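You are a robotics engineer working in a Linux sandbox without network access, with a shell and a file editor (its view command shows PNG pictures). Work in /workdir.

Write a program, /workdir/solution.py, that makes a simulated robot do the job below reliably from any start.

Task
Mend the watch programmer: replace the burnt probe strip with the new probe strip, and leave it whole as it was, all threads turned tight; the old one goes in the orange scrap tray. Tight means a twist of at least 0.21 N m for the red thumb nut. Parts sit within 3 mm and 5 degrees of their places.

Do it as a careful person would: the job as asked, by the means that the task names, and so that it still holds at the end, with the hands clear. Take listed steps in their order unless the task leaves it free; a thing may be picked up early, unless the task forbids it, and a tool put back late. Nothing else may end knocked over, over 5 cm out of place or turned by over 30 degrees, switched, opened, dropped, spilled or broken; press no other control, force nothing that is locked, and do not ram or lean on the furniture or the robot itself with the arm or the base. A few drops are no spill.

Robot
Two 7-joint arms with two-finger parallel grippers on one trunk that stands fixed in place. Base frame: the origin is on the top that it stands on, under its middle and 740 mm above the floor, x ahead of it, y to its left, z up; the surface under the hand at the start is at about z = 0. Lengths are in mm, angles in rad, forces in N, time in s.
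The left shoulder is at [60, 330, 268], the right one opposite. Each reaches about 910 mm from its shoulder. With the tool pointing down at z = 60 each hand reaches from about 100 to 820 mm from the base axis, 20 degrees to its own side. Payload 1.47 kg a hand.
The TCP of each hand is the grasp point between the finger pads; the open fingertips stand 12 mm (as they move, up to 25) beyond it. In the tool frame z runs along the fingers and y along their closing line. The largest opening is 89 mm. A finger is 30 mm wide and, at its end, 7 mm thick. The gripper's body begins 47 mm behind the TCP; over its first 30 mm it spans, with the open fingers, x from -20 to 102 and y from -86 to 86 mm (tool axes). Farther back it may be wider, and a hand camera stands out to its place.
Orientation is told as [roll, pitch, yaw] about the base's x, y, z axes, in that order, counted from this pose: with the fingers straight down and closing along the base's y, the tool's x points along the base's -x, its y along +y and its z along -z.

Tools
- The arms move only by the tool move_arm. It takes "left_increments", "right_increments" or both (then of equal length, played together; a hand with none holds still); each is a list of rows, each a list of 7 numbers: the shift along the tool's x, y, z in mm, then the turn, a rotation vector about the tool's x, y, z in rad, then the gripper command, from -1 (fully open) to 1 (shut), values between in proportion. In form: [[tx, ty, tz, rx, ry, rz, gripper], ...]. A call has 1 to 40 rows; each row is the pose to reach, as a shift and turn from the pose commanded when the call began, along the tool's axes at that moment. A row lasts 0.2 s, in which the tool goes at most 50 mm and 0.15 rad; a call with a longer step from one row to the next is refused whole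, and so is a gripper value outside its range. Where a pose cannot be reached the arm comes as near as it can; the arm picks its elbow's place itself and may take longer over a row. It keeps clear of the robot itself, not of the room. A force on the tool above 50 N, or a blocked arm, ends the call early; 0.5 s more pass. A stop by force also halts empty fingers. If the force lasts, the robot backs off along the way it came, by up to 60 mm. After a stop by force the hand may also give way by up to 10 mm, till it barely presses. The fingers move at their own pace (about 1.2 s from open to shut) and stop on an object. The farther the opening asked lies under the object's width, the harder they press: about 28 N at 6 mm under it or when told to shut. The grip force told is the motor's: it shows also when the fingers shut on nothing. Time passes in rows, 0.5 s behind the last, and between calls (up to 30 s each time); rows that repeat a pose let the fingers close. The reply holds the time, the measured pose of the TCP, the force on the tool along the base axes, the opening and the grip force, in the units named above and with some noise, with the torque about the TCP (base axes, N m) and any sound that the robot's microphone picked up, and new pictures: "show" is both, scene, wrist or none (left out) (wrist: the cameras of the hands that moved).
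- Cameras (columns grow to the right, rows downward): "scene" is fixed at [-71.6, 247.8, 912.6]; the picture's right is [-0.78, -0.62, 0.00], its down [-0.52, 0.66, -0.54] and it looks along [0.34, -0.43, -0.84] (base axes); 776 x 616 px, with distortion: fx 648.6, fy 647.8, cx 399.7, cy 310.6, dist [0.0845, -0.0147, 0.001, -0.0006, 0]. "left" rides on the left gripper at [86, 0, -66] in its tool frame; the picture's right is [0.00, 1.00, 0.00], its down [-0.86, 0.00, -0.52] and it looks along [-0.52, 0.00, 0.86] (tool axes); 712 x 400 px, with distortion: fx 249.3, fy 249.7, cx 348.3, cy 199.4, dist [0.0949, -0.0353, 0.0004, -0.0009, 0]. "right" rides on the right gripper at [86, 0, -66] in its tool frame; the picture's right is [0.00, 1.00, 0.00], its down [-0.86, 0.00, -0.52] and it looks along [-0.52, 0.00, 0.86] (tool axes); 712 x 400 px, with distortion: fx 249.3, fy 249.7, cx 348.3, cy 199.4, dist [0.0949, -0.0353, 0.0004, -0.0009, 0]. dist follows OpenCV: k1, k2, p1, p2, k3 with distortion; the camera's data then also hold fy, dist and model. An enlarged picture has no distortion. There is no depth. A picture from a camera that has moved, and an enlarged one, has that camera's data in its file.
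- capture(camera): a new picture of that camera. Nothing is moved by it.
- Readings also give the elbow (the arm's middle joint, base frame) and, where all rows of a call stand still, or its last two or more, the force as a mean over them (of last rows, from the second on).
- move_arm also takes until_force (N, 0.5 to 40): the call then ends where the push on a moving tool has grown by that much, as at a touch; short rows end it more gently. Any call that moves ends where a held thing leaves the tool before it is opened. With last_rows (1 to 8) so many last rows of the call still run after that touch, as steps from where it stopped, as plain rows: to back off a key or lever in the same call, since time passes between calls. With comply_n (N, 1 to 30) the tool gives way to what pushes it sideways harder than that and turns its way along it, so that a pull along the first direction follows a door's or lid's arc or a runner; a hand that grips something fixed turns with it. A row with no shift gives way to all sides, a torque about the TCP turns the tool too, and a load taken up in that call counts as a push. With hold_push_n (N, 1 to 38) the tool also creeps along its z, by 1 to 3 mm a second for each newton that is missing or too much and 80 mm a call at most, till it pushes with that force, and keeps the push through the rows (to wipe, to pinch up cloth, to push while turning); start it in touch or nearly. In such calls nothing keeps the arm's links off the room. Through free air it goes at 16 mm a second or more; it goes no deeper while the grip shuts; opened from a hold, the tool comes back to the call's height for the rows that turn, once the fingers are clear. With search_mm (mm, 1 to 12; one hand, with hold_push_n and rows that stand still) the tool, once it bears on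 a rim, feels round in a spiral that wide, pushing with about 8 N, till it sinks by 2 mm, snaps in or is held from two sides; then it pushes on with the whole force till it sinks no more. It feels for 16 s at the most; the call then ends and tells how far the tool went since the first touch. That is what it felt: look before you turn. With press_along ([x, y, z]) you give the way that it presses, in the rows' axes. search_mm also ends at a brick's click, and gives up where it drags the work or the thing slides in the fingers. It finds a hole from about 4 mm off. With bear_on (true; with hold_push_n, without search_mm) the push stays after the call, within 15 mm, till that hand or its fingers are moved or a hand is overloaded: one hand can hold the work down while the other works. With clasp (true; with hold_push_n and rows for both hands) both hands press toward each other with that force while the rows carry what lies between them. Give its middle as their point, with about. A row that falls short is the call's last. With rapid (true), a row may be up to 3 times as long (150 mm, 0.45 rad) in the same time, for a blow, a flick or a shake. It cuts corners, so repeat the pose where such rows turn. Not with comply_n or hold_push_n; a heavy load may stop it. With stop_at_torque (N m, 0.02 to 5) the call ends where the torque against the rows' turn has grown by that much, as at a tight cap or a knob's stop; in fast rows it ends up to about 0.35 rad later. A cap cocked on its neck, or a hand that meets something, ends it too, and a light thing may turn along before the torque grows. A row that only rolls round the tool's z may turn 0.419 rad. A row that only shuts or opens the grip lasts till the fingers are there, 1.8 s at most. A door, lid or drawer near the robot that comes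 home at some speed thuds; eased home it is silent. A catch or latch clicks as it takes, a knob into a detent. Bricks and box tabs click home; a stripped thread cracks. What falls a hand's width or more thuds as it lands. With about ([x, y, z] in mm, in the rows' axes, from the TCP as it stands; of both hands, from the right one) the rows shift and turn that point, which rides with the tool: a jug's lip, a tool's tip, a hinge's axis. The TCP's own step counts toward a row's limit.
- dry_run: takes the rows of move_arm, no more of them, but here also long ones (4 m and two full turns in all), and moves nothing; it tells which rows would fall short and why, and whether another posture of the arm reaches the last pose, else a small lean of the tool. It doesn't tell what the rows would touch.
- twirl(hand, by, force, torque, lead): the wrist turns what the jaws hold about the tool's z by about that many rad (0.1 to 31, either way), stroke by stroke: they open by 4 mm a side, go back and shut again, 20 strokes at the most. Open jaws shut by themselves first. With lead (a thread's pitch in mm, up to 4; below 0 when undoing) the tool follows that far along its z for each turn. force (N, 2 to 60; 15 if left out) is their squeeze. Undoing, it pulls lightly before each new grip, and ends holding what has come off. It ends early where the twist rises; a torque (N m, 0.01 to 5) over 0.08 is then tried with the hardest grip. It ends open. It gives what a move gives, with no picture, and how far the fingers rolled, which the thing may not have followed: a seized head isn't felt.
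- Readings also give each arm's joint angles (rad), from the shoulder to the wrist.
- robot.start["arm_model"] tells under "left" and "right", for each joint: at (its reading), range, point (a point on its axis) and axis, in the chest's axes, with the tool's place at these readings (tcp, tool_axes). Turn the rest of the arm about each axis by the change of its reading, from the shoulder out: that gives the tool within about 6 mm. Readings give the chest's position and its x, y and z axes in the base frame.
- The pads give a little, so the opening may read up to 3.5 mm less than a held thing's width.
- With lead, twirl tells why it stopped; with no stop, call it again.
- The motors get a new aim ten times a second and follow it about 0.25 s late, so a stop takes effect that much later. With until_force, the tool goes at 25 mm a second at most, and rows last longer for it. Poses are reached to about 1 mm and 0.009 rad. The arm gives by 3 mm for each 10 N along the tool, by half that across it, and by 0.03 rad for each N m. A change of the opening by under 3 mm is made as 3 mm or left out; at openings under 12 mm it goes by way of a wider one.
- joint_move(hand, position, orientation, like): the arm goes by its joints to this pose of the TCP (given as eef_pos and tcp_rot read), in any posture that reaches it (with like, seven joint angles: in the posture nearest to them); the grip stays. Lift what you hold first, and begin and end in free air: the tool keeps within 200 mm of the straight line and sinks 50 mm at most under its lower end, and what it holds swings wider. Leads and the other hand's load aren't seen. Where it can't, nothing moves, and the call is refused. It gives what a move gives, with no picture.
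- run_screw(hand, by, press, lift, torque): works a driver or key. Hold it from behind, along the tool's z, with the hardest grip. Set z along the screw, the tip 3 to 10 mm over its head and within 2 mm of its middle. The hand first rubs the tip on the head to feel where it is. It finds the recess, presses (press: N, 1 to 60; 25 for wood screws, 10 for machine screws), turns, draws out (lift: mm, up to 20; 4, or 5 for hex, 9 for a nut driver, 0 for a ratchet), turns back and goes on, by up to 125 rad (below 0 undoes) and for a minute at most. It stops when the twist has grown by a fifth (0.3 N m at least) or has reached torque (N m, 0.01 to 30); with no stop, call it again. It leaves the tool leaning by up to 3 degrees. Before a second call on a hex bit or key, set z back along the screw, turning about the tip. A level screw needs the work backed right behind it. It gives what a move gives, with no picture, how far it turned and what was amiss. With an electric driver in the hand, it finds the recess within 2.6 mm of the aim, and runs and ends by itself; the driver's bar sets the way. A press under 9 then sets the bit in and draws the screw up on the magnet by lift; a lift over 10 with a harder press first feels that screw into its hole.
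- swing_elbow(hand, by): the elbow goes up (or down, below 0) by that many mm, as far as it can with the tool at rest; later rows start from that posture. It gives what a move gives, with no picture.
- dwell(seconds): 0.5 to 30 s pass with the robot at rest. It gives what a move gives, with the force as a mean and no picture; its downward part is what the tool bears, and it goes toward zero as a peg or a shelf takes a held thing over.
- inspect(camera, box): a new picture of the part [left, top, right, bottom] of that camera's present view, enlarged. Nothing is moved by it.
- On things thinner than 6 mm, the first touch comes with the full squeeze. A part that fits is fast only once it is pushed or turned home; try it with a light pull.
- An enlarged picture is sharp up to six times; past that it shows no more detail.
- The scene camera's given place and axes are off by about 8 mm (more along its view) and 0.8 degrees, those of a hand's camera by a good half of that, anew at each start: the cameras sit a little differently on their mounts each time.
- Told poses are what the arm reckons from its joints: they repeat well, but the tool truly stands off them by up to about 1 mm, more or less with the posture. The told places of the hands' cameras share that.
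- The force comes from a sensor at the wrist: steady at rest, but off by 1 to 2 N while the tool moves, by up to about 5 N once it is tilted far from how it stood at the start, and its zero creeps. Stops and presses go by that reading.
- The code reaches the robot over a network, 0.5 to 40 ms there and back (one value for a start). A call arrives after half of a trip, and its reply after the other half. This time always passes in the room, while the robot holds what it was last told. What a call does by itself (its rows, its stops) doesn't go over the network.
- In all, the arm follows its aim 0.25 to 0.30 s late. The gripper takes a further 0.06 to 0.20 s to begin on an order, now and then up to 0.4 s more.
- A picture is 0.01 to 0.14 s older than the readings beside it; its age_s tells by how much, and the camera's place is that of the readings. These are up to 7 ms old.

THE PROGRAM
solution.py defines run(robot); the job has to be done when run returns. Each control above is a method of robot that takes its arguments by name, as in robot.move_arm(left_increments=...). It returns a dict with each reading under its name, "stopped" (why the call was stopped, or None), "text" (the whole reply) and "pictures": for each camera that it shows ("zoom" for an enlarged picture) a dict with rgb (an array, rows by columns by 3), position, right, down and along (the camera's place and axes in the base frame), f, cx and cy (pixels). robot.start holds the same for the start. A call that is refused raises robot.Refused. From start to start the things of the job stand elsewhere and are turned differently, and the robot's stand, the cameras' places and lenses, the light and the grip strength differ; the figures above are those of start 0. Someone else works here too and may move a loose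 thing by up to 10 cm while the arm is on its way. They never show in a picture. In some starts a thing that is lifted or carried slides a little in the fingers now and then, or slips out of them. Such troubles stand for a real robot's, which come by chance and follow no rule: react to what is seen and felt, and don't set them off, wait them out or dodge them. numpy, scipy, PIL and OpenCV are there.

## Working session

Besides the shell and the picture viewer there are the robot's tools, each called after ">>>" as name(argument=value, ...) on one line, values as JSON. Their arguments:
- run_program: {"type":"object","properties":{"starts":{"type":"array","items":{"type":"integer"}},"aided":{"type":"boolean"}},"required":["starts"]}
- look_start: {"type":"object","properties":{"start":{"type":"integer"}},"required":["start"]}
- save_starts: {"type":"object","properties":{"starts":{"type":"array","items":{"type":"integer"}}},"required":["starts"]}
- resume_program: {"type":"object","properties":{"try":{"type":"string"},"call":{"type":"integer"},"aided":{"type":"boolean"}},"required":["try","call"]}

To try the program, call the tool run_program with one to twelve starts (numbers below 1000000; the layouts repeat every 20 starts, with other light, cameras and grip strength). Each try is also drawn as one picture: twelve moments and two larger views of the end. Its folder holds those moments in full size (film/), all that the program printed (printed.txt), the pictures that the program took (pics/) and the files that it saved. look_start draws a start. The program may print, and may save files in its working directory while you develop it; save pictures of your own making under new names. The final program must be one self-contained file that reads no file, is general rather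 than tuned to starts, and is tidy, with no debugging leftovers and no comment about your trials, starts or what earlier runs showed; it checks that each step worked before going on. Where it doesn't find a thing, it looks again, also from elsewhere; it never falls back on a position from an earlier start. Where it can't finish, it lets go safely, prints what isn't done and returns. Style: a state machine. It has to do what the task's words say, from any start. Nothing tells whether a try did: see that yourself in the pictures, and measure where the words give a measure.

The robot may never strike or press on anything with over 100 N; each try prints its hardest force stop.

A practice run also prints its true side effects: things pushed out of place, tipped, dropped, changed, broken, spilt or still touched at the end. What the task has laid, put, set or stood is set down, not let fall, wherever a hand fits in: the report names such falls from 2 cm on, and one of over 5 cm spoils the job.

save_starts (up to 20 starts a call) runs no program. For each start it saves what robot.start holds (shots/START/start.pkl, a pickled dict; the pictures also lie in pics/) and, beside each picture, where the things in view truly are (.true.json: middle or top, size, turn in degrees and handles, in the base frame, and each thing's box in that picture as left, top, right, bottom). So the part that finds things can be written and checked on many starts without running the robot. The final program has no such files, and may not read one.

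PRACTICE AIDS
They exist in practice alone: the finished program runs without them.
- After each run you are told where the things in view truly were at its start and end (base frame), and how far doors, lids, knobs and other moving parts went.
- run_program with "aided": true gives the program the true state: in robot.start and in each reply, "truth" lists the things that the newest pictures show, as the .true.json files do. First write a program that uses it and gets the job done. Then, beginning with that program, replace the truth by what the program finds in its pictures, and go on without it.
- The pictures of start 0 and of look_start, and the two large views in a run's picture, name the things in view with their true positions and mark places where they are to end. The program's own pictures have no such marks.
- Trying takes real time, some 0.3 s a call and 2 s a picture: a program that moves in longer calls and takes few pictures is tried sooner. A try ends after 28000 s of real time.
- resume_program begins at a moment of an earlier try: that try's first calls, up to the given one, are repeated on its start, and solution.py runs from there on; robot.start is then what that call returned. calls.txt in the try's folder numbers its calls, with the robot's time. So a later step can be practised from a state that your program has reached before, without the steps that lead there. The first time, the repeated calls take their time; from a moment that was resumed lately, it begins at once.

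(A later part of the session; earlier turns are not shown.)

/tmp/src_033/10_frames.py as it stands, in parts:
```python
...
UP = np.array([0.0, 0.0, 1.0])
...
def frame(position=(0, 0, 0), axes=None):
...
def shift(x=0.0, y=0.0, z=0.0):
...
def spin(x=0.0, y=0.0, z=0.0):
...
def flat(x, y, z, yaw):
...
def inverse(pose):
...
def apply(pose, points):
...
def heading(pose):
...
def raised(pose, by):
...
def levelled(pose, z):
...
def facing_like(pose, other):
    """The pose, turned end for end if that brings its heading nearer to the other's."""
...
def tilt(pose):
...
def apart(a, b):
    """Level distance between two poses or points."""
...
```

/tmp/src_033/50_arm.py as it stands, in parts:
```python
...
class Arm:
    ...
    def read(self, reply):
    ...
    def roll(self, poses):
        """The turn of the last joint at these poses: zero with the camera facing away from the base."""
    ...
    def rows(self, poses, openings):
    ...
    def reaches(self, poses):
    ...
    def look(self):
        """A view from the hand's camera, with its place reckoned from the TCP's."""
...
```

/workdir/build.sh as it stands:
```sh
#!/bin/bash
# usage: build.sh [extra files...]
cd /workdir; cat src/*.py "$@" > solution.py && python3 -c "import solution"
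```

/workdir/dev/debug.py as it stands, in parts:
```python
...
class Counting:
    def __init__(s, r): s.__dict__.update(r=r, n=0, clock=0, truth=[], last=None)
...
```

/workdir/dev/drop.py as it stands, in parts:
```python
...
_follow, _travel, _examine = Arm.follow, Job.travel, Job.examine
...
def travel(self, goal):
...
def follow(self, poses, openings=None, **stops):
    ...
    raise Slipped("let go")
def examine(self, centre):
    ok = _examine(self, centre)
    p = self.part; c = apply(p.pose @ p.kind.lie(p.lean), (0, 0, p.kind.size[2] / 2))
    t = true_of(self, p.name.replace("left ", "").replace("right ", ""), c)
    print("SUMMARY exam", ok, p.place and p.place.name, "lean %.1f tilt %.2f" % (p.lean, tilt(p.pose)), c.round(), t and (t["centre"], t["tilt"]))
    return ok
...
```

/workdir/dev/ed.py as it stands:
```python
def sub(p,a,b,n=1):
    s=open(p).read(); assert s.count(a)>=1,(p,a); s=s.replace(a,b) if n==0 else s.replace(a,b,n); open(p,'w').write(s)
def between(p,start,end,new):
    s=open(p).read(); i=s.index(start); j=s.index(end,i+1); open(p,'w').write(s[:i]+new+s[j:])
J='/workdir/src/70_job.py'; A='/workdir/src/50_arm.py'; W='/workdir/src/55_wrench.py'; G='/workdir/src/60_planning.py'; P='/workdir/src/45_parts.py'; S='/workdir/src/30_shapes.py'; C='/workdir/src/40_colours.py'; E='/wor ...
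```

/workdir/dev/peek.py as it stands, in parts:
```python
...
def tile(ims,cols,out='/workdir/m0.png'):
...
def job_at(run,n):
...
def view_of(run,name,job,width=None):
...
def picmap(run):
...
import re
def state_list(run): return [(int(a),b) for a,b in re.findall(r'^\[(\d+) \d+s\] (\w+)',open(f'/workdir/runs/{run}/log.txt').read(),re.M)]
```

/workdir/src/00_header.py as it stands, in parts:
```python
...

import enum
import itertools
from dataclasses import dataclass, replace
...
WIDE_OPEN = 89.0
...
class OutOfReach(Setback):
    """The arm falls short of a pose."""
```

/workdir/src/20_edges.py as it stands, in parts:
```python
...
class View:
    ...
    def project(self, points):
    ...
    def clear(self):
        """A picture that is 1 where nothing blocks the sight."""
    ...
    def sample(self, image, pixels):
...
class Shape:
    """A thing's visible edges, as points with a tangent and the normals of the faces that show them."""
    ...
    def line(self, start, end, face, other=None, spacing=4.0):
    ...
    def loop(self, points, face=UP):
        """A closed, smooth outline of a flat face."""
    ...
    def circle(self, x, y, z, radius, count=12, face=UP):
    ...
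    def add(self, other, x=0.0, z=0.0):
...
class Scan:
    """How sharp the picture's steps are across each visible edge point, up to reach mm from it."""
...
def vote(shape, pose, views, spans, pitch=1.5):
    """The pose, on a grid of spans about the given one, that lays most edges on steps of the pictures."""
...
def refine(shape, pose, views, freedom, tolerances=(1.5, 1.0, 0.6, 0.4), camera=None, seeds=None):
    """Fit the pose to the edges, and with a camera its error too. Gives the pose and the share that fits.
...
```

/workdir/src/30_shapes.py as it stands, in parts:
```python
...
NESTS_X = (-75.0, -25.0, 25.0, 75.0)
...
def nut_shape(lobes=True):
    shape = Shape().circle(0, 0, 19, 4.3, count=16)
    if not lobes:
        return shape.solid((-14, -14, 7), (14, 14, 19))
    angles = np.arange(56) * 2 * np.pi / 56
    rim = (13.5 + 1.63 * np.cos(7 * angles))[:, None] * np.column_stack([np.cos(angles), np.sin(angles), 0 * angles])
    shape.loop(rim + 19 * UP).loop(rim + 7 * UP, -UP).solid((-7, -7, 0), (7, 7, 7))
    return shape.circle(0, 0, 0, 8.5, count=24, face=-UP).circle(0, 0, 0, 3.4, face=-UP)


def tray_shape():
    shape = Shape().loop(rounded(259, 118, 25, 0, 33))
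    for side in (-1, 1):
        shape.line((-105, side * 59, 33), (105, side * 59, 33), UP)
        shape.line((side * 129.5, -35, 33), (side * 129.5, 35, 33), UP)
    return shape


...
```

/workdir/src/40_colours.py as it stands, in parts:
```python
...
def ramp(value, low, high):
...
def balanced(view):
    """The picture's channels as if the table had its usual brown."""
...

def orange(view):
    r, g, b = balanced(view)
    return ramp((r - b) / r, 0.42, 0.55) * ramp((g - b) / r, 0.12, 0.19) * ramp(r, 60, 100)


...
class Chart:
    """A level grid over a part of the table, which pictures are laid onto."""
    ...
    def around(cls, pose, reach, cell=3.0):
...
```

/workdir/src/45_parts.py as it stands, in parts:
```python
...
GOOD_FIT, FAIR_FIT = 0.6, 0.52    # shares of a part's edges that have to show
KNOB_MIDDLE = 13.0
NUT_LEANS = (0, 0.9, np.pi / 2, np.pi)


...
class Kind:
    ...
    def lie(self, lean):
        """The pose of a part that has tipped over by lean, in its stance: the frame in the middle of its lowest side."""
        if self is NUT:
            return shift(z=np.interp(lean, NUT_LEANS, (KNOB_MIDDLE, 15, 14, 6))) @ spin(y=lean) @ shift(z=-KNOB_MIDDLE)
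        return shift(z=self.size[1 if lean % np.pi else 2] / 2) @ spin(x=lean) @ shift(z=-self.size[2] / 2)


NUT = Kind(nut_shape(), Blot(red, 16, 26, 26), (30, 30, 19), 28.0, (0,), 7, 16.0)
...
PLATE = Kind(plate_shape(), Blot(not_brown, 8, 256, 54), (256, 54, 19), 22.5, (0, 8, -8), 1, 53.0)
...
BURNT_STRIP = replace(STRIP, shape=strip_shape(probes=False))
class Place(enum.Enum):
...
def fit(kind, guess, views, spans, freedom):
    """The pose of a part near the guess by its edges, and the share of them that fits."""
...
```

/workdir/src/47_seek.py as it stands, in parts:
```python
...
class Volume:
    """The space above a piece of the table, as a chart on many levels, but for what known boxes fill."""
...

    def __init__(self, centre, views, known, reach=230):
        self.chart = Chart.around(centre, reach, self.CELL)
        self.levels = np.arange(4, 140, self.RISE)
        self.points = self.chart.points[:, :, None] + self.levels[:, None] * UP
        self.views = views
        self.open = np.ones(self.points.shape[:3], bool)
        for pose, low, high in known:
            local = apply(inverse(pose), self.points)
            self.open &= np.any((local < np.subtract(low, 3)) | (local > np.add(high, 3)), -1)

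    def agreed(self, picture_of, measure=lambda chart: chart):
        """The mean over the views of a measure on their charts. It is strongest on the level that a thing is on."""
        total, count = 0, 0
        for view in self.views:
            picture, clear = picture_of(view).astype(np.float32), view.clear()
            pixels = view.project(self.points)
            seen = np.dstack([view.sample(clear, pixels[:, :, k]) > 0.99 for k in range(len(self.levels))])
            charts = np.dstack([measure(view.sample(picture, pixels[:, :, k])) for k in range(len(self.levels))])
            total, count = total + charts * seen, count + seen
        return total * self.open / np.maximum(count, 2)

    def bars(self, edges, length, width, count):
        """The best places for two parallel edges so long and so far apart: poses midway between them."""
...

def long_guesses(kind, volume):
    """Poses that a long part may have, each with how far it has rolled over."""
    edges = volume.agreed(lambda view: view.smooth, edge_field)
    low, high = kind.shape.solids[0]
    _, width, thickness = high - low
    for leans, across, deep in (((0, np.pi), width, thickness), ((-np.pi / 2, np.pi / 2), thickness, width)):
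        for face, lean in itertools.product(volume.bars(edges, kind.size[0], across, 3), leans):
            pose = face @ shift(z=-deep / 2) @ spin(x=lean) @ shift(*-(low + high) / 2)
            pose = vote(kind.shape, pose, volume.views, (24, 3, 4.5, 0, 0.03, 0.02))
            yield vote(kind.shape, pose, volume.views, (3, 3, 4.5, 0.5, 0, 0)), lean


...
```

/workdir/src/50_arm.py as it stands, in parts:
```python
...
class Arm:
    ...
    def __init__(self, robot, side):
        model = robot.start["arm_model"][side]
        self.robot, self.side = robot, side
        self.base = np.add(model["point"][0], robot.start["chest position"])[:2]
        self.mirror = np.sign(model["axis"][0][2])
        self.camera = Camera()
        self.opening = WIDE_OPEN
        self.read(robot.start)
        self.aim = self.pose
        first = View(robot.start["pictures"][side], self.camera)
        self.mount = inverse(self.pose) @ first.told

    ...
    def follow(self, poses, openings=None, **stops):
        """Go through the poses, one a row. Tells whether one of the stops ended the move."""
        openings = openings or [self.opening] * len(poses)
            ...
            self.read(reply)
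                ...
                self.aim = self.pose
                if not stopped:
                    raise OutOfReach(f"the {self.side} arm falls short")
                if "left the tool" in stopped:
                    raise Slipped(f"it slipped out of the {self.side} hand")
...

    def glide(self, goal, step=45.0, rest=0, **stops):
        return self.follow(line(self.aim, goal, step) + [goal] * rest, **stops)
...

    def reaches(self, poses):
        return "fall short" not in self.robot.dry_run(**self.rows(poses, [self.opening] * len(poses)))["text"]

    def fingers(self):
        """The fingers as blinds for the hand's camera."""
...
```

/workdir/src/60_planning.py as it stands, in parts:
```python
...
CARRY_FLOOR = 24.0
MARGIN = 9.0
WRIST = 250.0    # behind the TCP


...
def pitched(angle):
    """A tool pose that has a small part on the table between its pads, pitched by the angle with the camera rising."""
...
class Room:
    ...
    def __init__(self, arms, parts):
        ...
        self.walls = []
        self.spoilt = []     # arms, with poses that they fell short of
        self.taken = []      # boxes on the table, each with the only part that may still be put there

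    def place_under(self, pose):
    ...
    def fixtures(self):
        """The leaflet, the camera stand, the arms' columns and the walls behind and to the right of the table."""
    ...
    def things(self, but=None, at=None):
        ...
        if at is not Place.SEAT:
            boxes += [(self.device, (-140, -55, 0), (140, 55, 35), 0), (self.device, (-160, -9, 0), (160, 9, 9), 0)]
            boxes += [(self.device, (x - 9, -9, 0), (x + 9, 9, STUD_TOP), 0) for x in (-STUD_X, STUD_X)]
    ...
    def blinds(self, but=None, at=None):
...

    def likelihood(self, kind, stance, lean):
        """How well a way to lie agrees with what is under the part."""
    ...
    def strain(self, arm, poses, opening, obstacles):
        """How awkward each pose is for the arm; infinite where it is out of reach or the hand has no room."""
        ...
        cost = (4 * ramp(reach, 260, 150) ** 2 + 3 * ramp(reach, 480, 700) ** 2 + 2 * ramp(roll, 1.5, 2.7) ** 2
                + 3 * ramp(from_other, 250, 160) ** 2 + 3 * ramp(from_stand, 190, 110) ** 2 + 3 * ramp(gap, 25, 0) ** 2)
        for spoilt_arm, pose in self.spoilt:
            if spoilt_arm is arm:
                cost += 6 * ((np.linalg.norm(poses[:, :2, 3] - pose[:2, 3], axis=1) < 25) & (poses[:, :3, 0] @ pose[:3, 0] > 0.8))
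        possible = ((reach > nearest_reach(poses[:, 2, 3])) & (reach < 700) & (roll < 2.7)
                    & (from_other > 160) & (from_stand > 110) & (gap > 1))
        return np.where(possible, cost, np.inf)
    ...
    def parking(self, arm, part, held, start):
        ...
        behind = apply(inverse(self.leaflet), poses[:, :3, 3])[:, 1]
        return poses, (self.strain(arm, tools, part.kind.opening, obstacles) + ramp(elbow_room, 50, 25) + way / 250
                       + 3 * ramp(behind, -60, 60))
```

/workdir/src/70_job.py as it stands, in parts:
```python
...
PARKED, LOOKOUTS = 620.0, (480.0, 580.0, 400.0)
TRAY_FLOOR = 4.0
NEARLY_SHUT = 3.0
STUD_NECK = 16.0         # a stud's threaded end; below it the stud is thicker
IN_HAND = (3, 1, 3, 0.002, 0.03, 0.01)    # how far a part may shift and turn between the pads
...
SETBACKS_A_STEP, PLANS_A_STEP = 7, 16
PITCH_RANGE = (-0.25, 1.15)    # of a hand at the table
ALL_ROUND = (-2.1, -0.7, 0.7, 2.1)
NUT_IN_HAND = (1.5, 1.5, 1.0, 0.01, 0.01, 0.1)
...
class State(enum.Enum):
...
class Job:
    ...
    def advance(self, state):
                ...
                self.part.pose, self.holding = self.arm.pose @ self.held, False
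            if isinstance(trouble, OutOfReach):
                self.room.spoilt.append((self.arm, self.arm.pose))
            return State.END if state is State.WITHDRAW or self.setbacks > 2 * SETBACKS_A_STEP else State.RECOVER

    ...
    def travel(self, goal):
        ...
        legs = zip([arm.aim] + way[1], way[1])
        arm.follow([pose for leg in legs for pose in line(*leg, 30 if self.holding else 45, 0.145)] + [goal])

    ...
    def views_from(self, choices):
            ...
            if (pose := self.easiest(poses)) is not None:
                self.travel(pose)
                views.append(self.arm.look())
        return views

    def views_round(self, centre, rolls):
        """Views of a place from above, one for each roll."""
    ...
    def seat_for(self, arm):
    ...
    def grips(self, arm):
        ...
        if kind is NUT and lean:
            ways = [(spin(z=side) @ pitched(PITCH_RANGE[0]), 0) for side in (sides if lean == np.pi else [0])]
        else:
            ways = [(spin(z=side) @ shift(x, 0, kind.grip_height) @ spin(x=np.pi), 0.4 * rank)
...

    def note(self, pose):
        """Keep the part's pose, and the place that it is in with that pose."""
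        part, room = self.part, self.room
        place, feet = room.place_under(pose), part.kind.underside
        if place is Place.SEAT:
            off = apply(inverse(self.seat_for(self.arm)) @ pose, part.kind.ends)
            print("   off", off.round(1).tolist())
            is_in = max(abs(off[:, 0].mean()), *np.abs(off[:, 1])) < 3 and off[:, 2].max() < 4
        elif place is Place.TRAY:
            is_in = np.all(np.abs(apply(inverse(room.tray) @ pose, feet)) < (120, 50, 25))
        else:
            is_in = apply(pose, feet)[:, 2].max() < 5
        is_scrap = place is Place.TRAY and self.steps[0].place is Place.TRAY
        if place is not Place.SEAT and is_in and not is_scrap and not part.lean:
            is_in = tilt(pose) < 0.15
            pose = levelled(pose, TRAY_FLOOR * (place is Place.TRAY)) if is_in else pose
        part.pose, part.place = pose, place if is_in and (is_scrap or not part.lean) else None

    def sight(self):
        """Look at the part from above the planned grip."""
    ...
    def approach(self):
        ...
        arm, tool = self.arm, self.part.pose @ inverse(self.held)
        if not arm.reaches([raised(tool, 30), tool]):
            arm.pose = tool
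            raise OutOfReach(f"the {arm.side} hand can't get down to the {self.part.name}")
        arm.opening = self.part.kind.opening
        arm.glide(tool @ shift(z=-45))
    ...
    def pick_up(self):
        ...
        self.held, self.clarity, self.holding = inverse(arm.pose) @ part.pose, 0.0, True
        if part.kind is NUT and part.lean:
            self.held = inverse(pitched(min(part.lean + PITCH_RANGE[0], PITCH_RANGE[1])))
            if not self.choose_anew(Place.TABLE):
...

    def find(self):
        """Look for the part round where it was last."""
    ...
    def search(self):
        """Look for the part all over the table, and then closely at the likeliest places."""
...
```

```bash
cd /workdir && grep -v "^   fit" runs/034_start1/log.txt | tail -12 | cut -c1-150; grep -E "drop|exam True|Setback|SIGHT|Done" runs/034_start7/log.txt | tail -22 | cut -c1-150; cat > /tmp/a.py <<'E'
exec(open('/workdir/dev/peek.py').read())
ims=[]
for run,n,c in [('034_start1',81,(164,148,10)),('034_start1',110,(164,148,10)),('034_start7',82,(226,52,15)),('034_start7',132,(226,52,15))]:
    m=picmap(run); job=job_at(run,n)
    for k in [k for k in sorted(m) if k>n][:4]:
        v=view_of(run,m[k],job,52); u=v.project(np.array([c],float))[0]
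        im=cv2.getRectSubPix(v.rgb.astype('u1')[...,::-1].copy(),(90,64),tuple(map(float,np.clip(u,0,700))))
        ims.append(cv2.resize(im,None,fx=3.5,fy=3.5,interpolation=cv2.INTER_CUBIC))
tile(ims,4)
E
python3 /tmp/a.py
```

```text
   !! 147 right hand out of reach, approached as far as the arm can: row 1 (row 1: the arm would meet the other arm; short by 40.0 mm and 0.0 rad)
Setback in RECOVER: the right arm falls short
[147 307s] RECOVER  
   !! 149 right hand out of reach, approached as far as the arm can: row 1 (row 1: the arm would meet the other arm; short by 40.0 mm and 0.0 rad)
Setback in RECOVER: the right arm falls short
[149 308s] RECOVER  
   !! 151 right hand out of reach, approached as far as the arm can: row 1 (row 1: the arm would meet the other arm; short by 40.0 mm and 0.0 rad)
Setback in RECOVER: the right arm falls short
[151 310s] RECOVER  
   !! 153 right hand out of reach, approached as far as the arm can: row 1 (row 1: the arm would meet the other arm; short by 40.0 mm and 0.0 rad)
Setback in RECOVER: the right arm falls short
SUMMARY calls 153 clock 311 left ['left thumb nut on the table']
[257 638s] SIGHT left thumb nut left tool [ 4. -1.] roll 1.1 -> TABLE [128. 120.] -0 roll 1.0
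SUMMARY exam True None lean 1.6 tilt 0.39 [133. 154.  15.] ([132.0, 154.0, 14.0], 90)
[279 691s] SIGHT left thumb nut left tool [4. 0.] roll 1.2 -> TABLE [128. 120.] -0 roll 1.2
SUMMARY exam True TABLE lean 0.0 tilt 0.00 [134. 152.   9.] ([133.0, 152.0, 10.0], 0)
Done: left thumb nut on the table.
[301 738s] SIGHT right thumb nut right tool [-0. -0.] roll -1.8 -> TABLE [ 192. -552.] -158 roll -1.7
SUMMARY drop right thumb nut to TABLE row 11 of 50 foot [220. -14.  48.]
Setback in CARRY: let go
SUMMARY exam True None lean 1.6 tilt 0.51 [ 265. -323.   20.] ([268.0, -325.0, 15.0], 90)
Setback in PLAN: no hand can take the right thumb nut to its place
SUMMARY exam True None lean 1.6 tilt 0.30 [ 269. -325.   15.] ([268.0, -325.0, 15.0], 90)
Setback in PLAN: no hand can take the right thumb nut to its place
SUMMARY exam True None lean 1.6 tilt 0.30 [ 269. -325.   16.] ([268.0, -325.0, 15.0], 90)
Setback in PLAN: no hand can take the right thumb nut to its place
SUMMARY exam True None lean 1.6 tilt 0.32 [ 269. -325.   15.] ([268.0, -325.0, 15.0], 90)
Setback in PLAN: no hand can take the right thumb nut to its place
SUMMARY exam True None lean 1.6 tilt 0.33 [ 269. -325.   15.] ([268.0, -325.0, 15.0], 90)
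Setback in PLAN: no hand can take the right thumb nut to its place
SUMMARY exam True None lean 1.6 tilt 0.48 [ 269. -325.   16.] ([268.0, -325.0, 15.0], 90)
Setback in PLAN: no hand can take the right thumb nut to its place
SUMMARY exam True None lean 1.6 tilt 0.01 [ 268. -324.   19.] ([268.0, -325.0, 15.0], 90)
Setback in PLAN: no hand can take the right thumb nut to its place
```

View /workdir/m0.png

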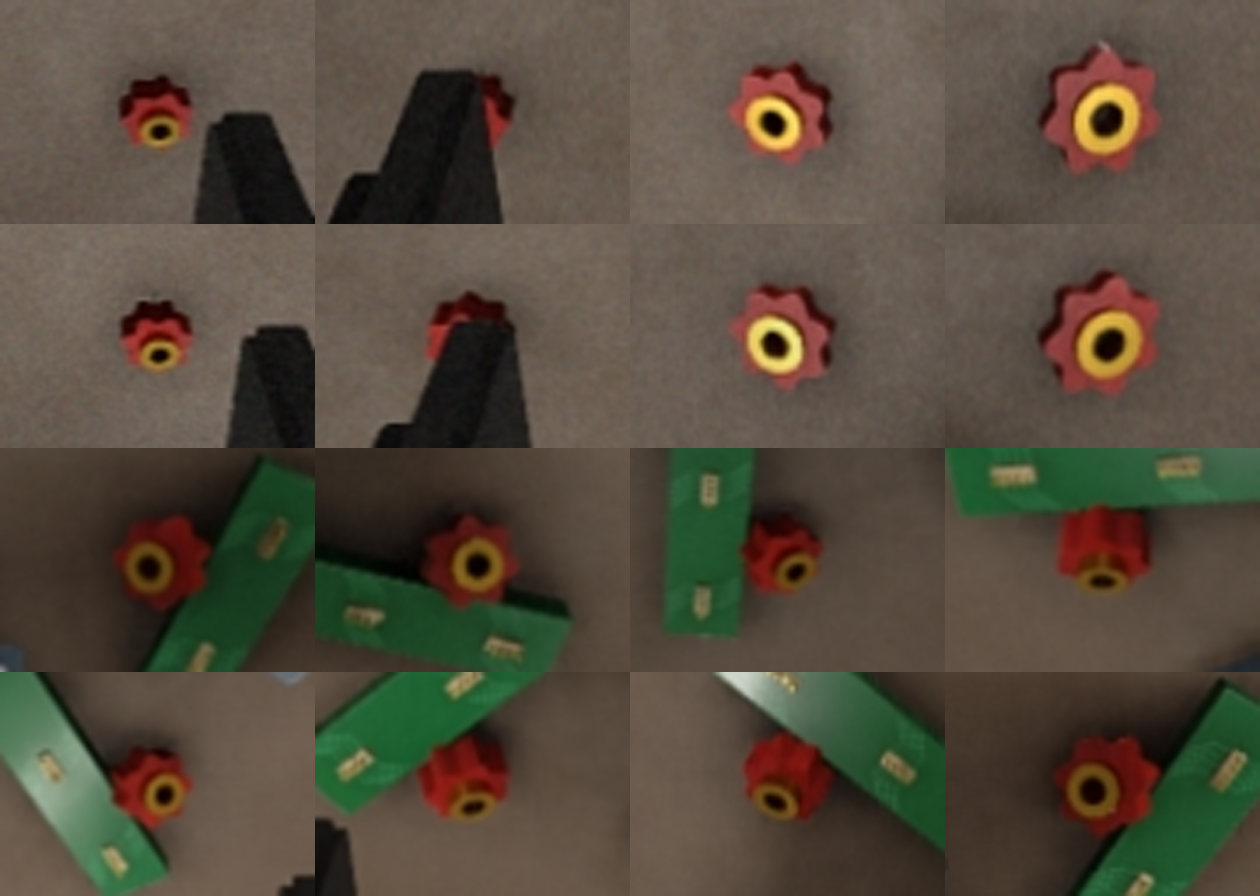

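```bash
cd /workdir && cat > /tmp/a.py <<'E'
exec(open('/workdir/dev/peek.py').read())
for run,n,c in [('034_start1',110,(164.3,148)),('033_start14',None,(292.9,33.3))]:
    n=n or [n for n,s in state_list(run) if s=='FIND'][-1]
    m=picmap(run); job=job_at(run,n); views=[view_of(run,m[k],job,52) for k in [k for k in sorted(m) if k>n][:4]]
    a=np.arange(56)*2*np.pi/56; rim=(13.5+1.63*np.cos(7*a))[:,None]*np.column_stack([np.cos(a),np.sin(a),0*a])
    L=Shape().loop(rim)
    r=max((refine(L,vote(L,flat(*c,13,p),views,(3,3,4.5,0,0,0)),views,(3,3,4,0,0,.1)) for p in np.linspace(0,.9,6)),key=lambda e:e[1]); print('lobes',r[0][:3,3],r[1])
    for rad in (7.5,8,8.5):
        Hh=Shape().circle(0,0,0,rad,24).circle(0,0,0,3.5)
        r=refine(Hh,vote(Hh,flat(*c,19,0),views,(3,3,3,0,0,0)),views,(3,3,4,0,0,0)); print(' hub',rad,r[0][:3,3],r[1])
    v=views[3]
    for p in [(5.5,0,19),(11,0,13),(0,11,13),(14,0,6),(-14,0,6),(0,14,6),(0,-14,6)]:
        u=v.project(np.array([np.add(p,(*c,0))])); print('  ',p,v.sample(np.dstack(balanced(v)),u[None])[0,0].round())
E
python3 /tmp/a.py; grep -n "exam" runs/034_start7/log.txt | awk '{print $0}' | cut -c1-120 | sed -n '17,40p'
```

```text
lobes [163.85 147.43  15.65] 0.6984126984126984
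 hub 7.5 [163.77 147.44  21.83] 0.7976190476190477
 hub 8 [163.62 147.47  21.66] 0.8303571428571428
 hub 8.5 [163.72 147.81  21.95] 0.6904761904761905
   (5.5, 0, 19) [189. 142.  52.]
   (11, 0, 13) [136.  58.  47.]
   (0, 11, 13) [153.  68.  43.]
   (14, 0, 6) [137.  62.  55.]
   (-14, 0, 6) [128.  67.  59.]
   (0, 14, 6) [145.  63.  47.]
   (0, -14, 6) [60. 37. 32.]
lobes [292.61  33.13  14.7 ] 0.8392857142857143
 hub 7.5 [292.63  33.15  21.12] 0.8995535714285714
 hub 8 [292.59  33.17  21.31] 0.90625
 hub 8.5 [292.64  33.14  21.21] 0.8348214285714286
   (5.5, 0, 19) [107.  74.  25.]
   (11, 0, 13) [124.  85.  32.]
   (0, 11, 13) [132.  38.  32.]
   (14, 0, 6) [78. 51. 13.]
   (-14, 0, 6) [56. 19. 15.]
   (0, 14, 6) [99. 41. 34.]
   (0, -14, 6) [82. 24. 21.]
602:SUMMARY exam False None lean 0.0 tilt 0.00 [ 262. -388.   57.] ([268.0, -325.0, 15.0], 90)
632:SUMMARY exam False None lean 0.0 tilt 0.00 [ 262. -388.   57.] ([268.0, -325.0, 15.0], 90)
663:SUMMARY exam False None lean 0.0 tilt 0.00 [ 262. -388.   57.] ([268.0, -325.0, 15.0], 90)
694:SUMMARY exam True None lean 1.6 tilt 0.51 [ 265. -323.   20.] ([268.0, -325.0, 15.0], 90)
727:SUMMARY exam True None lean 1.6 tilt 0.30 [ 269. -325.   15.] ([268.0, -325.0, 15.0], 90)
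761:SUMMARY exam True None lean 1.6 tilt 0.30 [ 269. -325.   16.] ([268.0, -325.0, 15.0], 90)
794:SUMMARY exam False None lean 1.6 tilt 0.30 [ 269. -325.   16.] ([268.0, -325.0, 15.0], 90)
825:SUMMARY exam True None lean 1.6 tilt 0.32 [ 269. -325.   15.] ([268.0, -325.0, 15.0], 90)
857:SUMMARY exam True None lean 1.6 tilt 0.33 [ 269. -325.   15.] ([268.0, -325.0, 15.0], 90)
891:SUMMARY exam True None lean 1.6 tilt 0.48 [ 269. -325.   16.] ([268.0, -325.0, 15.0], 90)
925:SUMMARY exam False None lean 1.6 tilt 0.48 [ 269. -325.   16.] ([268.0, -325.0, 15.0], 90)
957:SUMMARY exam True None lean 1.6 tilt 0.01 [ 268. -324.   19.] ([268.0, -325.0, 15.0], 90)
```

```bash
cd /workdir && cat > /tmp/e.py <<'E'
exec(open('/workdir/dev/ed.py').read())
K='/workdir/src/47_seek.py'
s=open(K).read(); i=s.index("def long_guesses"); open(K,'w').write(s[:i]+'''def seek_long(kind, volume, hint):
    """The ways that a long part may lie in the volume: the evidence for each, its stance and its lean."""
    edges, views = volume.agreed(lambda view: view.smooth, edge_field), volume.views
    low, high = kind.shape.solids[0]
    _, width, thickness = high - low
    guesses = [(hint, 0)]
    for leans, across, deep in (((0, np.pi), width, thickness), ((-np.pi / 2, np.pi / 2), thickness, width)):
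        for face, lean in itertools.product(volume.bars(edges, kind.size[0], across, 3), leans):
            pose = face @ shift(z=-deep / 2) @ spin(x=lean) @ shift(*-(low + high) / 2)
            pose = vote(kind.shape, pose, views, (24, 3, 4.5, 0, 0.03, 0.02))
            guesses.append((vote(kind.shape, pose, views, (3, 3, 4.5, 0.5, 0, 0)), lean))
    for guess, lean in guesses:
        pose, share = fit(kind, guess, views, (3, 3, 3, 0, 0, 0), (4, 3, 3, 0.1, 0.03, 0.03))
        points = sum(Scan(view, kind.shape, pose, 1).count for view in views)
        if share > FAIR_FIT and points > 100:
            yield points * (share - 0.4), pose @ inverse(kind.lie(lean)), lean


def sketch_nut(view, pose, half):
    """Where a nut shows its red knob and the brass face of its hub, in a patch about the knob's middle."""
    angles = np.arange(16) * np.pi / 8
    ring = np.column_stack([np.cos(angles), np.sin(angles), 0 * angles])
    corner = view.project(apply(pose, KNOB_MIDDLE * UP)) - half
    knob, hub = ((13.8, (6.5, 19), (255, 0)), (4, (19,), (0, 0))), ((8, (0, 6.5), (0, 0)),)
    from_below = (inverse(pose) @ view.pose)[2, 3] < 0
    patch = np.zeros((2 * half + 1, 2 * half + 1, 2), np.uint8)
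    for radius, levels, colour in knob[:1] + hub + ((8, (0,), (0, 255)), (3.5, (0,), (0, 0))) if from_below else knob:
        outline = view.project(apply(pose, np.vstack([radius * ring + z * UP for z in levels]))) - corner
        cv2.fillConvexPoly(patch, cv2.convexHull(np.rint(16 * outline).astype(np.int32)), colour, cv2.LINE_8, 4)
    return np.moveaxis(patch, 2, 0).astype(np.float32) / 255


def seek_nut(volume):
    """The ways that the nut at the reddest place of the volume may lie: the evidence for each, its stance and its lean."""
    redness = ndimage.gaussian_filter(volume.agreed(red), 7 / np.array([volume.CELL, volume.CELL, volume.RISE]))
    spot = volume.points[np.unravel_index(redness.argmax(), redness.shape)]
    places = spot + 1.5 * (np.indices((13, 13, 13)).reshape(3, -1).T - 6)
    half, looks = 32, []
    for view in volume.views:
        middle = tuple(view.project(spot).astype(np.float32))
        patches = [cv2.getRectSubPix(((2 * colour(view) - 1) * view.clear()).astype(np.float32), (4 * half + 1,) * 2, middle)
                   for colour in (dark_red, brass)]
        looks.append((view, patches, (view.project(places) - middle + half)[None], view.focal[0] / np.linalg.norm(view.pose[:3, 3] - spot)))
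    for lean in np.linspace(0, np.pi, 17):
        for yaw in np.linspace(0, 2 * np.pi, int(32 * np.sin(lean)) + 1, endpoint=False):
            pose, areas = flat(*spot, yaw) @ spin(y=lean) @ shift(z=-KNOB_MIDDLE), 0
            for view, patches, pixels, scale in looks:
                matches = sum(weight * cv2.matchTemplate(patch, mask, cv2.TM_CCORR)
                              for weight, patch, mask in zip((1, 1.5), patches, sketch_nut(view, pose, half)))
                areas = areas + view.sample(matches, pixels)[0] / scale ** 2
            if areas.max() > 300:
                lie = NUT.lie(lean)
                yield areas.max(), flat(*places[areas.argmax()] - apply(lie, KNOB_MIDDLE * UP), yaw), lean
''')
sub(C,'''def orange(view):''','''def dark_red(view):
    """Red, in the shade too."""
    r, g, b = balanced(view)
    return ramp((r - np.maximum(g, b)) / r, 0.22, 0.36) * ramp((g - b) / r, 0.22, 0.15)


def brass(view):
    r, g, b = balanced(view)
    return ramp((g - b) / r, 0.2, 0.32) * ramp(g / r, 0.52, 0.6)


def orange(view):''')
sub(P,"NUT_LEANS = (0, 0.9, np.pi / 2, np.pi)\n","")
sub(P,'''            return shift(z=np.interp(lean, NUT_LEANS, (KNOB_MIDDLE, 15, 14, 6))) @ spin(y=lean) @ shift(z=-KNOB_MIDDLE)
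''','''            height = max(14 * np.sin(lean) + 6 * abs(np.cos(lean)), 8 * np.sin(lean) + KNOB_MIDDLE * np.cos(lean))
            return shift(z=height) @ spin(y=lean) @ shift(z=-KNOB_MIDDLE)
''')
between(S,"    angles = np.arange(56)","def tray_shape",'''    angles = np.arange(56) * 2 * np.pi / 56
    radii = 13.5 + 1.63 * np.cos(7 * angles)
    return shape.loop(np.column_stack([radii * np.cos(angles), radii * np.sin(angles), np.full(56, 19)]))


''')
E
python3 /tmp/e.py; cat > dev/tnut.py <<'E'
exec(open('/workdir/dev/peek.py').read())
import time
def exams(run):
    """(call of last picture, truth text) for each examine"""
    m=picmap(run); sl=state_list(run); out=[]
    txt=open(f'/workdir/runs/{run}/log.txt').read()
    for n,s in sl:
        if s=='FIND':
            i=txt.index(f'[{n} '); i=txt.index('FIND',i); e=re.search(r'SUMMARY (exam|fell).*',txt[i:])
            out.append((n,e.group(0)[-36:] if e else ''))
    return out
for run in sys.argv[1:]:
    m=picmap(run)
    for n,tr in exams(run)[:12]:
        job=job_at(run,n); part=job.part
        if part.kind is not NUT: continue
        nxt=min([k for k,s in state_list(run) if k>n]+[9999])
        views=[view_of(run,m[c],job,52) for c in sorted(m) if n<c<=nxt][:4]
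        if len(views)<2: continue
        t=time.time(); vol=Volume(part.pose,views,job.room.blinds(part,Place.TRAY)); t1=time.time()
        w=sorted(seek_nut(vol),key=lambda e:-e[0])
        if not w: print(run,n,'none',tr); continue
        e,st,lean=w[0]; c=apply(st@NUT.lie(lean),(0,0,9.5))
        print(run,n,len(views),'%.0f+%.0fs'%(t1-t,time.time()-t1),'ev %.0f'%e,c.round(1),'foot %.1f lean %.0f yaw %.0f'%(st[2,3],np.degrees(lean),np.degrees(heading(st))),'|',tr)
E
python3 dev/tnut.py 034_start1 033_start14 034_start7
```

```text
034_start1 81 4 1+3s ev 2047 [162.8 147.2  13.5] foot 4.0 lean 180 yaw 0 | 6. 105.] ([164.0, 148.0, 10.0], 180)
034_start1 110 4 1+3s ev 1986 [164.3 148.2  13.5] foot 4.0 lean 180 yaw 0 | 8.  11.] ([164.0, 148.0, 10.0], 180)
033_start14 78 4 1+3s ev 2146 [292.3  32.4  13.5] foot 4.0 lean 180 yaw 0 | t': 0, 'foot_top_z': [105.0, 125.0]}
034_start7 82 4 1+3s ev 2057 [227.2  51.1  16.2] foot 2.1 lean 158 yaw 55 | 41.  40.] ([226.0, 52.0, 15.0], 154)
034_start7 132 4 1+3s ev 1942 [225.8  52.4  16.2] foot 2.1 lean 158 yaw 83 | 41.  40.] ([226.0, 52.0, 15.0], 154)
034_start7 180 4 1+3s ev 1984 [226.2  51.6  16.2] foot 2.1 lean 158 yaw 55 | 41.  40.] ([226.0, 52.0, 15.0], 154)
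034_start7 228 4 1+3s ev 2007 [226.2  51.6  16.2] foot 2.1 lean 158 yaw 55 | 49.  14.] ([226.0, 52.0, 15.0], 154)
034_start7 249 4 1+3s ev 2426 [147.9  75.4  10.5] foot 1.0 lean 180 yaw 0 | 76.  11.] ([147.0, 75.0, 10.0], 180)
034_start7 273 3 1+3s ev 1463 [134.5 154.   13. ] foot -1.0 lean 90 yaw 0 | 54.  15.] ([132.0, 154.0, 14.0], 90)
034_start7 295 3 1+3s ev 2047 [134.  152.5   8. ] foot -1.5 lean 0 yaw 0 | 152.   9.] ([133.0, 152.0, 10.0], 0)
034_start7 342 4 1+3s ev 1822 [ 268.1 -324.1   17. ] foot 3.0 lean 90 yaw 153 | .   57.] ([268.0, -325.0, 15.0], 90)
034_start7 390 4 1+3s ev 1746 [ 267.1 -323.3   15.5] foot 1.5 lean 90 yaw 153 | .   15.] ([268.0, -325.0, 15.0], 90)
034_start7 400 4 1+3s ev 1760 [ 268.2 -323.9   17. ] foot 3.0 lean 90 yaw 153 | .   16.] ([268.0, -325.0, 15.0], 90)
034_start7 411 4 1+3s ev 1706 [ 268.3 -323.9   17. ] foot 3.0 lean 90 yaw 153 | .   16.] ([268.0, -325.0, 15.0], 90)
034_start7 442 4 1+4s ev 1674 [ 268.  -324.2   17. ] foot 3.0 lean 90 yaw 153 | .   15.] ([268.0, -325.0, 15.0], 90)
```

```bash
cd /workdir && cat > /tmp/e.py <<'E'
exec(open('/workdir/dev/ed.py').read())
K='/workdir/src/47_seek.py'
between(K,"    def __init__(self, centre","    def agreed",'''    def __init__(self, centre, views, known, reach=230):
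        self.chart = Chart.around(centre, reach, self.CELL)
        self.levels = np.arange(4, 140, self.RISE)
        self.points = self.chart.points[:, :, None] + self.levels[:, None] * UP
        self.views, self.known = views, known

    def is_open(self, points):
        inside = [(apply(inverse(pose), points), np.subtract(low, margin), np.add(high, margin))
                  for pose, low, high, margin in self.known]
        return ~np.any([np.all((local > low) & (local < high), -1) for local, low, high in inside], 0)

''')
sub(K,"total * self.open /","total * self.is_open(self.points) /")
s=open(K).read(); i=s.index("def sketch_nut"); open(K,'w').write(s[:i]+'''def sketch_nut(view, pose, half):
    """Where a nut shows its red knob and the brass face of its hub, in a patch about the knob's middle."""
    angles = np.arange(16) * np.pi / 8
    ring = np.column_stack([np.cos(angles), np.sin(angles), 0 * angles])
    corner = view.project(apply(pose, KNOB_MIDDLE * UP)) - half
    from_above = [(13.8, (6.5, 19), (1, 0)), (4, (19,), (0, 0))]
    from_below = [(13.8, (6.5, 19), (1, 0)), (8, (0, 6.5), (0, 0)), (8, (0,), (0, 1)), (3.5, (0,), (0, 0))]
    patch = np.zeros((2 * half + 1, 2 * half + 1, 2), np.uint8)
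    for radius, levels, colour in from_above if (inverse(pose) @ view.pose)[2, 3] > 0 else from_below:
        outline = view.project(apply(pose, np.vstack([radius * ring + z * UP for z in levels]))) - corner
        cv2.fillConvexPoly(patch, cv2.convexHull(np.rint(16 * outline).astype(np.int32)), colour, cv2.LINE_8, 4)
    return np.moveaxis(patch, 2, 0).astype(np.float32)


def seek_nut(volume):
    """How the nut at the reddest place of the volume lies, if there is one: the evidence, its stance and its lean."""
    redness = ndimage.gaussian_filter(volume.agreed(red), 7 / np.array([volume.CELL, volume.CELL, volume.RISE]))
    spot = volume.points[np.unravel_index(redness.argmax(), redness.shape)]
    places = spot + 1.5 * (np.indices((13, 13, 13)).reshape(3, -1).T - 6)
    half, looks, found, is_open = 32, [], [], volume.is_open(places)
    for view in volume.views:
        middle, clear = view.project(spot), view.clear()
        if 0 < view.sample(clear, middle[None, None]).item():
            patches = [cv2.getRectSubPix((2 * colour(view).astype(np.float32) - 1) * clear, (4 * half + 1,) * 2, middle.tolist())
                       for colour in (dark_red, brass)]
            looks.append((view, patches, view.project(places) - middle + half))
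    for lean in np.linspace(0, np.pi, 17) if len(looks) > 1 else ():
        for yaw in np.linspace(0, 2 * np.pi, int(32 * np.sin(lean)) + 1, endpoint=False):
            pose, area = flat(*spot, yaw) @ spin(y=lean) @ shift(z=-KNOB_MIDDLE), 0
            for view, patches, pixels in looks:
                matches = sum(weight * cv2.matchTemplate(patch, mask, cv2.TM_CCORR)
                              for weight, patch, mask in zip((1, 1.5), patches, sketch_nut(view, pose, half)))
                pixel_size = np.linalg.norm(view.pose[:3, 3] - spot) / view.focal[0]
                area = area + view.sample(matches, pixels[None])[0] * is_open * pixel_size ** 2 / len(looks)
            found.append((area.max(), flat(*places[area.argmax()] - apply(NUT.lie(lean), KNOB_MIDDLE * UP), yaw), lean))
    area, stance, lean = max(found, key=lambda way: way[0], default=(0, None, 0))
    if area > 250:
        if lean < 0.5:
            pose, share = fit(NUT, stance, volume.views, (4.5, 4.5, 6, 0, 0, 0), (3, 3, 3, 0.1, 0.1, 0.1))
            stance, lean = pose if share > GOOD_FIT else stance, 0
        yield area, stance, lean
''')
sub(K,"if share > FAIR_FIT and points > 100:","if share > FAIR_FIT and points > 150:")
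# room
sub(G,'''    def likelihood(''','''    def known(self, but):
        """The boxes that a search for a part passes over, each with a margin."""
        others = [(part.pose, *part.kind.box, 3) for part in self.parts if part is not but]
        return others + self.walls + [(self.device, *BASE_BOX, 3), (*self.fixtures()[0][:3], 15)]

    def likelihood(''')
sub(G,"(self.device, (-140, -55, 0), (140, 55, 35), 0)","(self.device, *BASE_BOX, 0)")
sub(G,"MARGIN = 9.0\n","MARGIN = 9.0\nBASE_BOX = (-140, -55, 0), (140, 55, 35)\n")
sub(G,"        self.spoilt = []     # arms, with poses that they fell short of\n","")
between(G,"        for spoilt_arm, pose in self.spoilt:","        possible =",'''        for pose in arm.beyond:
            cost += 6 * ((np.linalg.norm(poses[:, :3, 3] - pose[:3, 3], axis=1) < 60) & (poses[:, :2, 1] @ pose[:2, 1] > 0.8))
''')
sub(G,"3 * ramp(from_other, 250, 160) ** 2","4 * ramp(from_other, 290, 160) ** 2")
sub(G,"& (from_other > 160) &","& (places[:, 0] > 60) & (from_other > 160) &")
sub(G,'''        return poses, (self.strain(arm, tools, part.kind.opening, obstacles) + ramp(elbow_room, 50, 25) + way / 250
                       + 3 * ramp(behind, -60, 60))''','''        cost = self.strain(arm, tools, part.kind.opening, obstacles) + ramp(elbow_room, 50, 25) + 3 * ramp(behind, -60, 60)
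        if part.kind is NUT and part.lean:
            cost += self.strain(arm, poses @ pitched(PITCH_RANGE[0]), NUT.opening, obstacles) + np.abs(arm.roll(poses))
        return poses, cost + way / 250''')
sub(J,"PITCH_RANGE = (-0.25, 1.15)    # of a hand at the table\n","")
sub(G,"MARGIN = 9.0\n","MARGIN = 9.0\nPITCH_RANGE = (-0.25, 1.15)    # of a hand at the table\n")
# arm
sub(A,"        self.opening = WIDE_OPEN\n","        self.opening = WIDE_OPEN\n        self.beyond = []    # poses that it fell short of\n")
sub(A,'''                if not stopped:
                    raise OutOfReach''','''                if not stopped:
                    self.beyond.append(poses[-1])
                    raise OutOfReach''')
between(A,"    def reaches(","    def fingers",'''    def try_out(self, poses):
        """Make sure, without moving, that the arm can go through these poses."""
        if "fall short" in self.robot.dry_run(**self.rows(poses, [self.opening] * len(poses)))["text"]:
            self.beyond.append(poses[-1])
            raise OutOfReach(f"the {self.side} arm would fall short")

''')
sub(A,'''    def glide(self''','''    def venture(self, poses):
        """Go through the poses; where the arm falls short, come back the same way."""
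        trail = [self.aim] + poses
        try:
            self.follow(poses)
        except OutOfReach:
            last = int(np.argmin([np.linalg.norm((pose - self.pose)[:3] * (150, 150, 150, 1)) for pose in trail]))
            self.follow(line(self.aim, trail[last]) + trail[last::-1])
            raise

    def glide(self''')
sub(J,'''            if isinstance(trouble, OutOfReach):
                self.room.spoilt.append((self.arm, self.arm.pose))
''','')
sub(J,'''        if not arm.reaches([raised(tool, 30), tool]):
            arm.pose = tool
            raise OutOfReach(f"the {arm.side} hand can't get down to the {self.part.name}")
''','''        arm.try_out([raised(tool, 30), tool])
''')
sub(J,"arm.follow([pose for leg in legs","arm.venture([pose for leg in legs")
sub(J,'''                self.travel(pose)
                views.append(self.arm.look())
''','''                with contextlib.suppress(OutOfReach):
                    self.travel(pose)
                    views.append(self.arm.look())
''')
sub(H,"import enum\n","import contextlib\nimport enum\n")
sub(J,'''            ways = [(spin(z=side) @ pitched(PITCH_RANGE[0]), 0) for side in (sides if lean == np.pi else [0])]
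''','''            ways = [(spin(z=side) @ pitched(PITCH_RANGE[0]), 0) for side in (sides if lean > HEAD_DOWN else [0])]
            ways += [(spin(z=side) @ pitched(0), 5) for side in np.arange(8) * np.pi / 4]
''')
sub(J,"TRAY_FLOOR = 4.0\n","TRAY_FLOOR = 4.0\nHEAD_DOWN = 2.6          # a nut that leans more can be righted from any side\n")
sub(J,'''        if part.kind is NUT and part.lean:
            self.held = inverse(pitched(''','''        if part.kind is NUT and part.lean and tool[2, 0] < -0.1:
            self.held = inverse(pitched(''')
between(J,"    def note(self","    def sight(self",'''    def note(self, pose):
        """Keep the part's pose, and the place that it is in with that pose."""
        part, room = self.part, self.room
        place, feet = room.place_under(pose), apply(pose, part.kind.underside)
        floor = TRAY_FLOOR * (place is Place.TRAY)
        is_flat = feet[:, 2].max() < floor + 6 and tilt(pose) < 0.15
        if place is Place.SEAT:
            off = apply(inverse(self.seat_for(self.arm)) @ pose, part.kind.ends)
            print("   off", off.round(1).tolist())
            is_in = not part.lean and max(abs(off[:, 0].mean()), *np.abs(off[:, 1])) < 3 and off[:, 2].max() < 4
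        elif place is Place.TRAY and self.steps[0].place is Place.TRAY:
            is_in = np.all(np.abs(apply(inverse(room.tray), feet)) < (120, 50, 25))
        else:
            is_in = is_flat and not part.lean
        part.pose, part.place = levelled(pose, floor) if is_flat else pose, place if is_in else None

''')
between(J,"    def examine(self","    def find(self",'''    def examine(self, centre, first=True):
        """Look at a place from all round. Tells whether the part is near there, and notes how it lies."""
        part, room, last = self.part, self.room, self.arm
        self.arm = min(self.arms, key=lambda arm: abs(apart(centre, arm.base) - 330) + 60 * (arm is not last))
        views = self.views_round(centre, np.array(ALL_ROUND) + 0.15 * (self.setbacks - 1))
        if len(views) < 2:
            return False
        volume = Volume(centre, views, room.known(part))
        ways = list(seek_nut(volume) if part.kind is NUT else seek_long(part.kind, volume, self.seat_for(self.arm)))
        for each in sorted(ways, key=lambda way: -way[0])[:3]: print("   way", round(each[0]), room.likelihood(part.kind, *each[1:]), each[1][:3, 3], round(np.degrees(heading(each[1]))), round(tilt(each[1]), 2), round(each[2], 1))
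        if not ways:
            return False
        _, stance, part.lean = max(ways, key=lambda way: way[0] * room.likelihood(part.kind, *way[1:]))
        self.note(stance if part.lean else facing_like(stance, part.pose))
        return self.examine(stance, first=False) if first and apart(stance, centre) > 80 else True

''')
sub('/workdir/dev/drop.py',"def examine(self, centre):\n    ok = _examine(self, centre)","def examine(self, centre, first=True):\n    ok = _examine(self, centre, first)\n    if not first: return ok")
E
python3 /tmp/e.py; sed -i 's/job.room.blinds(part,Place.TRAY)/job.room.known(part)/' dev/tnut.py; python3 dev/tnut.py 034_start1 034_start7 | cut -c1-130| head -8; echo 'SEED=1' > /tmp/seed.py; ./build.sh dev/debug.py dev/drop.py /tmp/seed.py && python3 -c "import solution"; grep -n "reaches\|spoilt" src/*.py
```

```text
034_start1 81 4 0+3s ev 664 [162.8 147.2  13.5] foot 4.0 lean 180 yaw 0 | 6. 105.] ([164.0, 148.0, 10.0], 180)
034_start1 110 4 0+4s ev 659 [164.3 148.2  13.5] foot 4.0 lean 180 yaw 0 | 8.  11.] ([164.0, 148.0, 10.0], 180)
034_start7 82 4 0+4s ev 514 [227.2  51.1  16.2] foot 2.1 lean 158 yaw 55 | 41.  40.] ([226.0, 52.0, 15.0], 154)
034_start7 132 4 0+4s ev 485 [225.8  52.4  16.2] foot 2.1 lean 158 yaw 83 | 41.  40.] ([226.0, 52.0, 15.0], 154)
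034_start7 180 4 0+4s ev 496 [226.2  51.6  16.2] foot 2.1 lean 158 yaw 55 | 41.  40.] ([226.0, 52.0, 15.0], 154)
034_start7 228 4 0+4s ev 502 [226.2  51.6  16.2] foot 2.1 lean 158 yaw 55 | 49.  14.] ([226.0, 52.0, 15.0], 154)
034_start7 249 4 0+4s ev 606 [147.9  75.4  10.5] foot 1.0 lean 180 yaw 0 | 76.  11.] ([147.0, 75.0, 10.0], 180)
034_start7 273 3 0+3s ev 488 [134.5 154.   13. ] foot -1.0 lean 90 yaw 0 | 54.  15.] ([132.0, 154.0, 14.0], 90)
src/70_job.py:157:        """The working hand's views, each from the easiest of some poses, as far as it reaches them."""
src/70_job.py:329:        """A part goes by the table if it lies askew, or if no arm reaches both it and its place."""
```

```bash
cd /workdir && sed -i 's/for side in np.arange(8) \* np.pi \/ 4\]$/for side in np.arange(16) * np.pi \/ 8]/' src/70_job.py && grep -n "pitched(0)" src/70_job.py && cat >> dev/drop.py <<'E'
def STOP(job, state):
    if state is State.NEXT and job.part is not None and job.part.kind is not NUT:
        p = job.part
        if p.kind is PLATE:
            ms = [(inverse(p.pose) @ frame(t["centre"]))[:3, 3].round().tolist() + [t["tilt"]] for t in job.robot.truth if "module" in t["name"] and "centre" in t]
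            bad = [m for m in ms if abs(m[1]) > 4 or abs(m[2] - 13.5) > 4 or min(abs(m[0] - x) for x in NESTS_X) > 4]
            if bad: print("SUMMARY modules out", bad); return True
        if p.lean and p.kind is not BURNT_STRIP and p.pose[2, 3] < 1 and tilt(p.pose) < 0.01: print("SUMMARY flipped", p.name, p.lean); return True
E
./build.sh dev/debug.py dev/drop.py /tmp/seed.py && python3 -c "import solution"
```

```text
282:            ways += [(spin(z=side) @ pitched(0), 5) for side in np.arange(16) * np.pi / 8]
```

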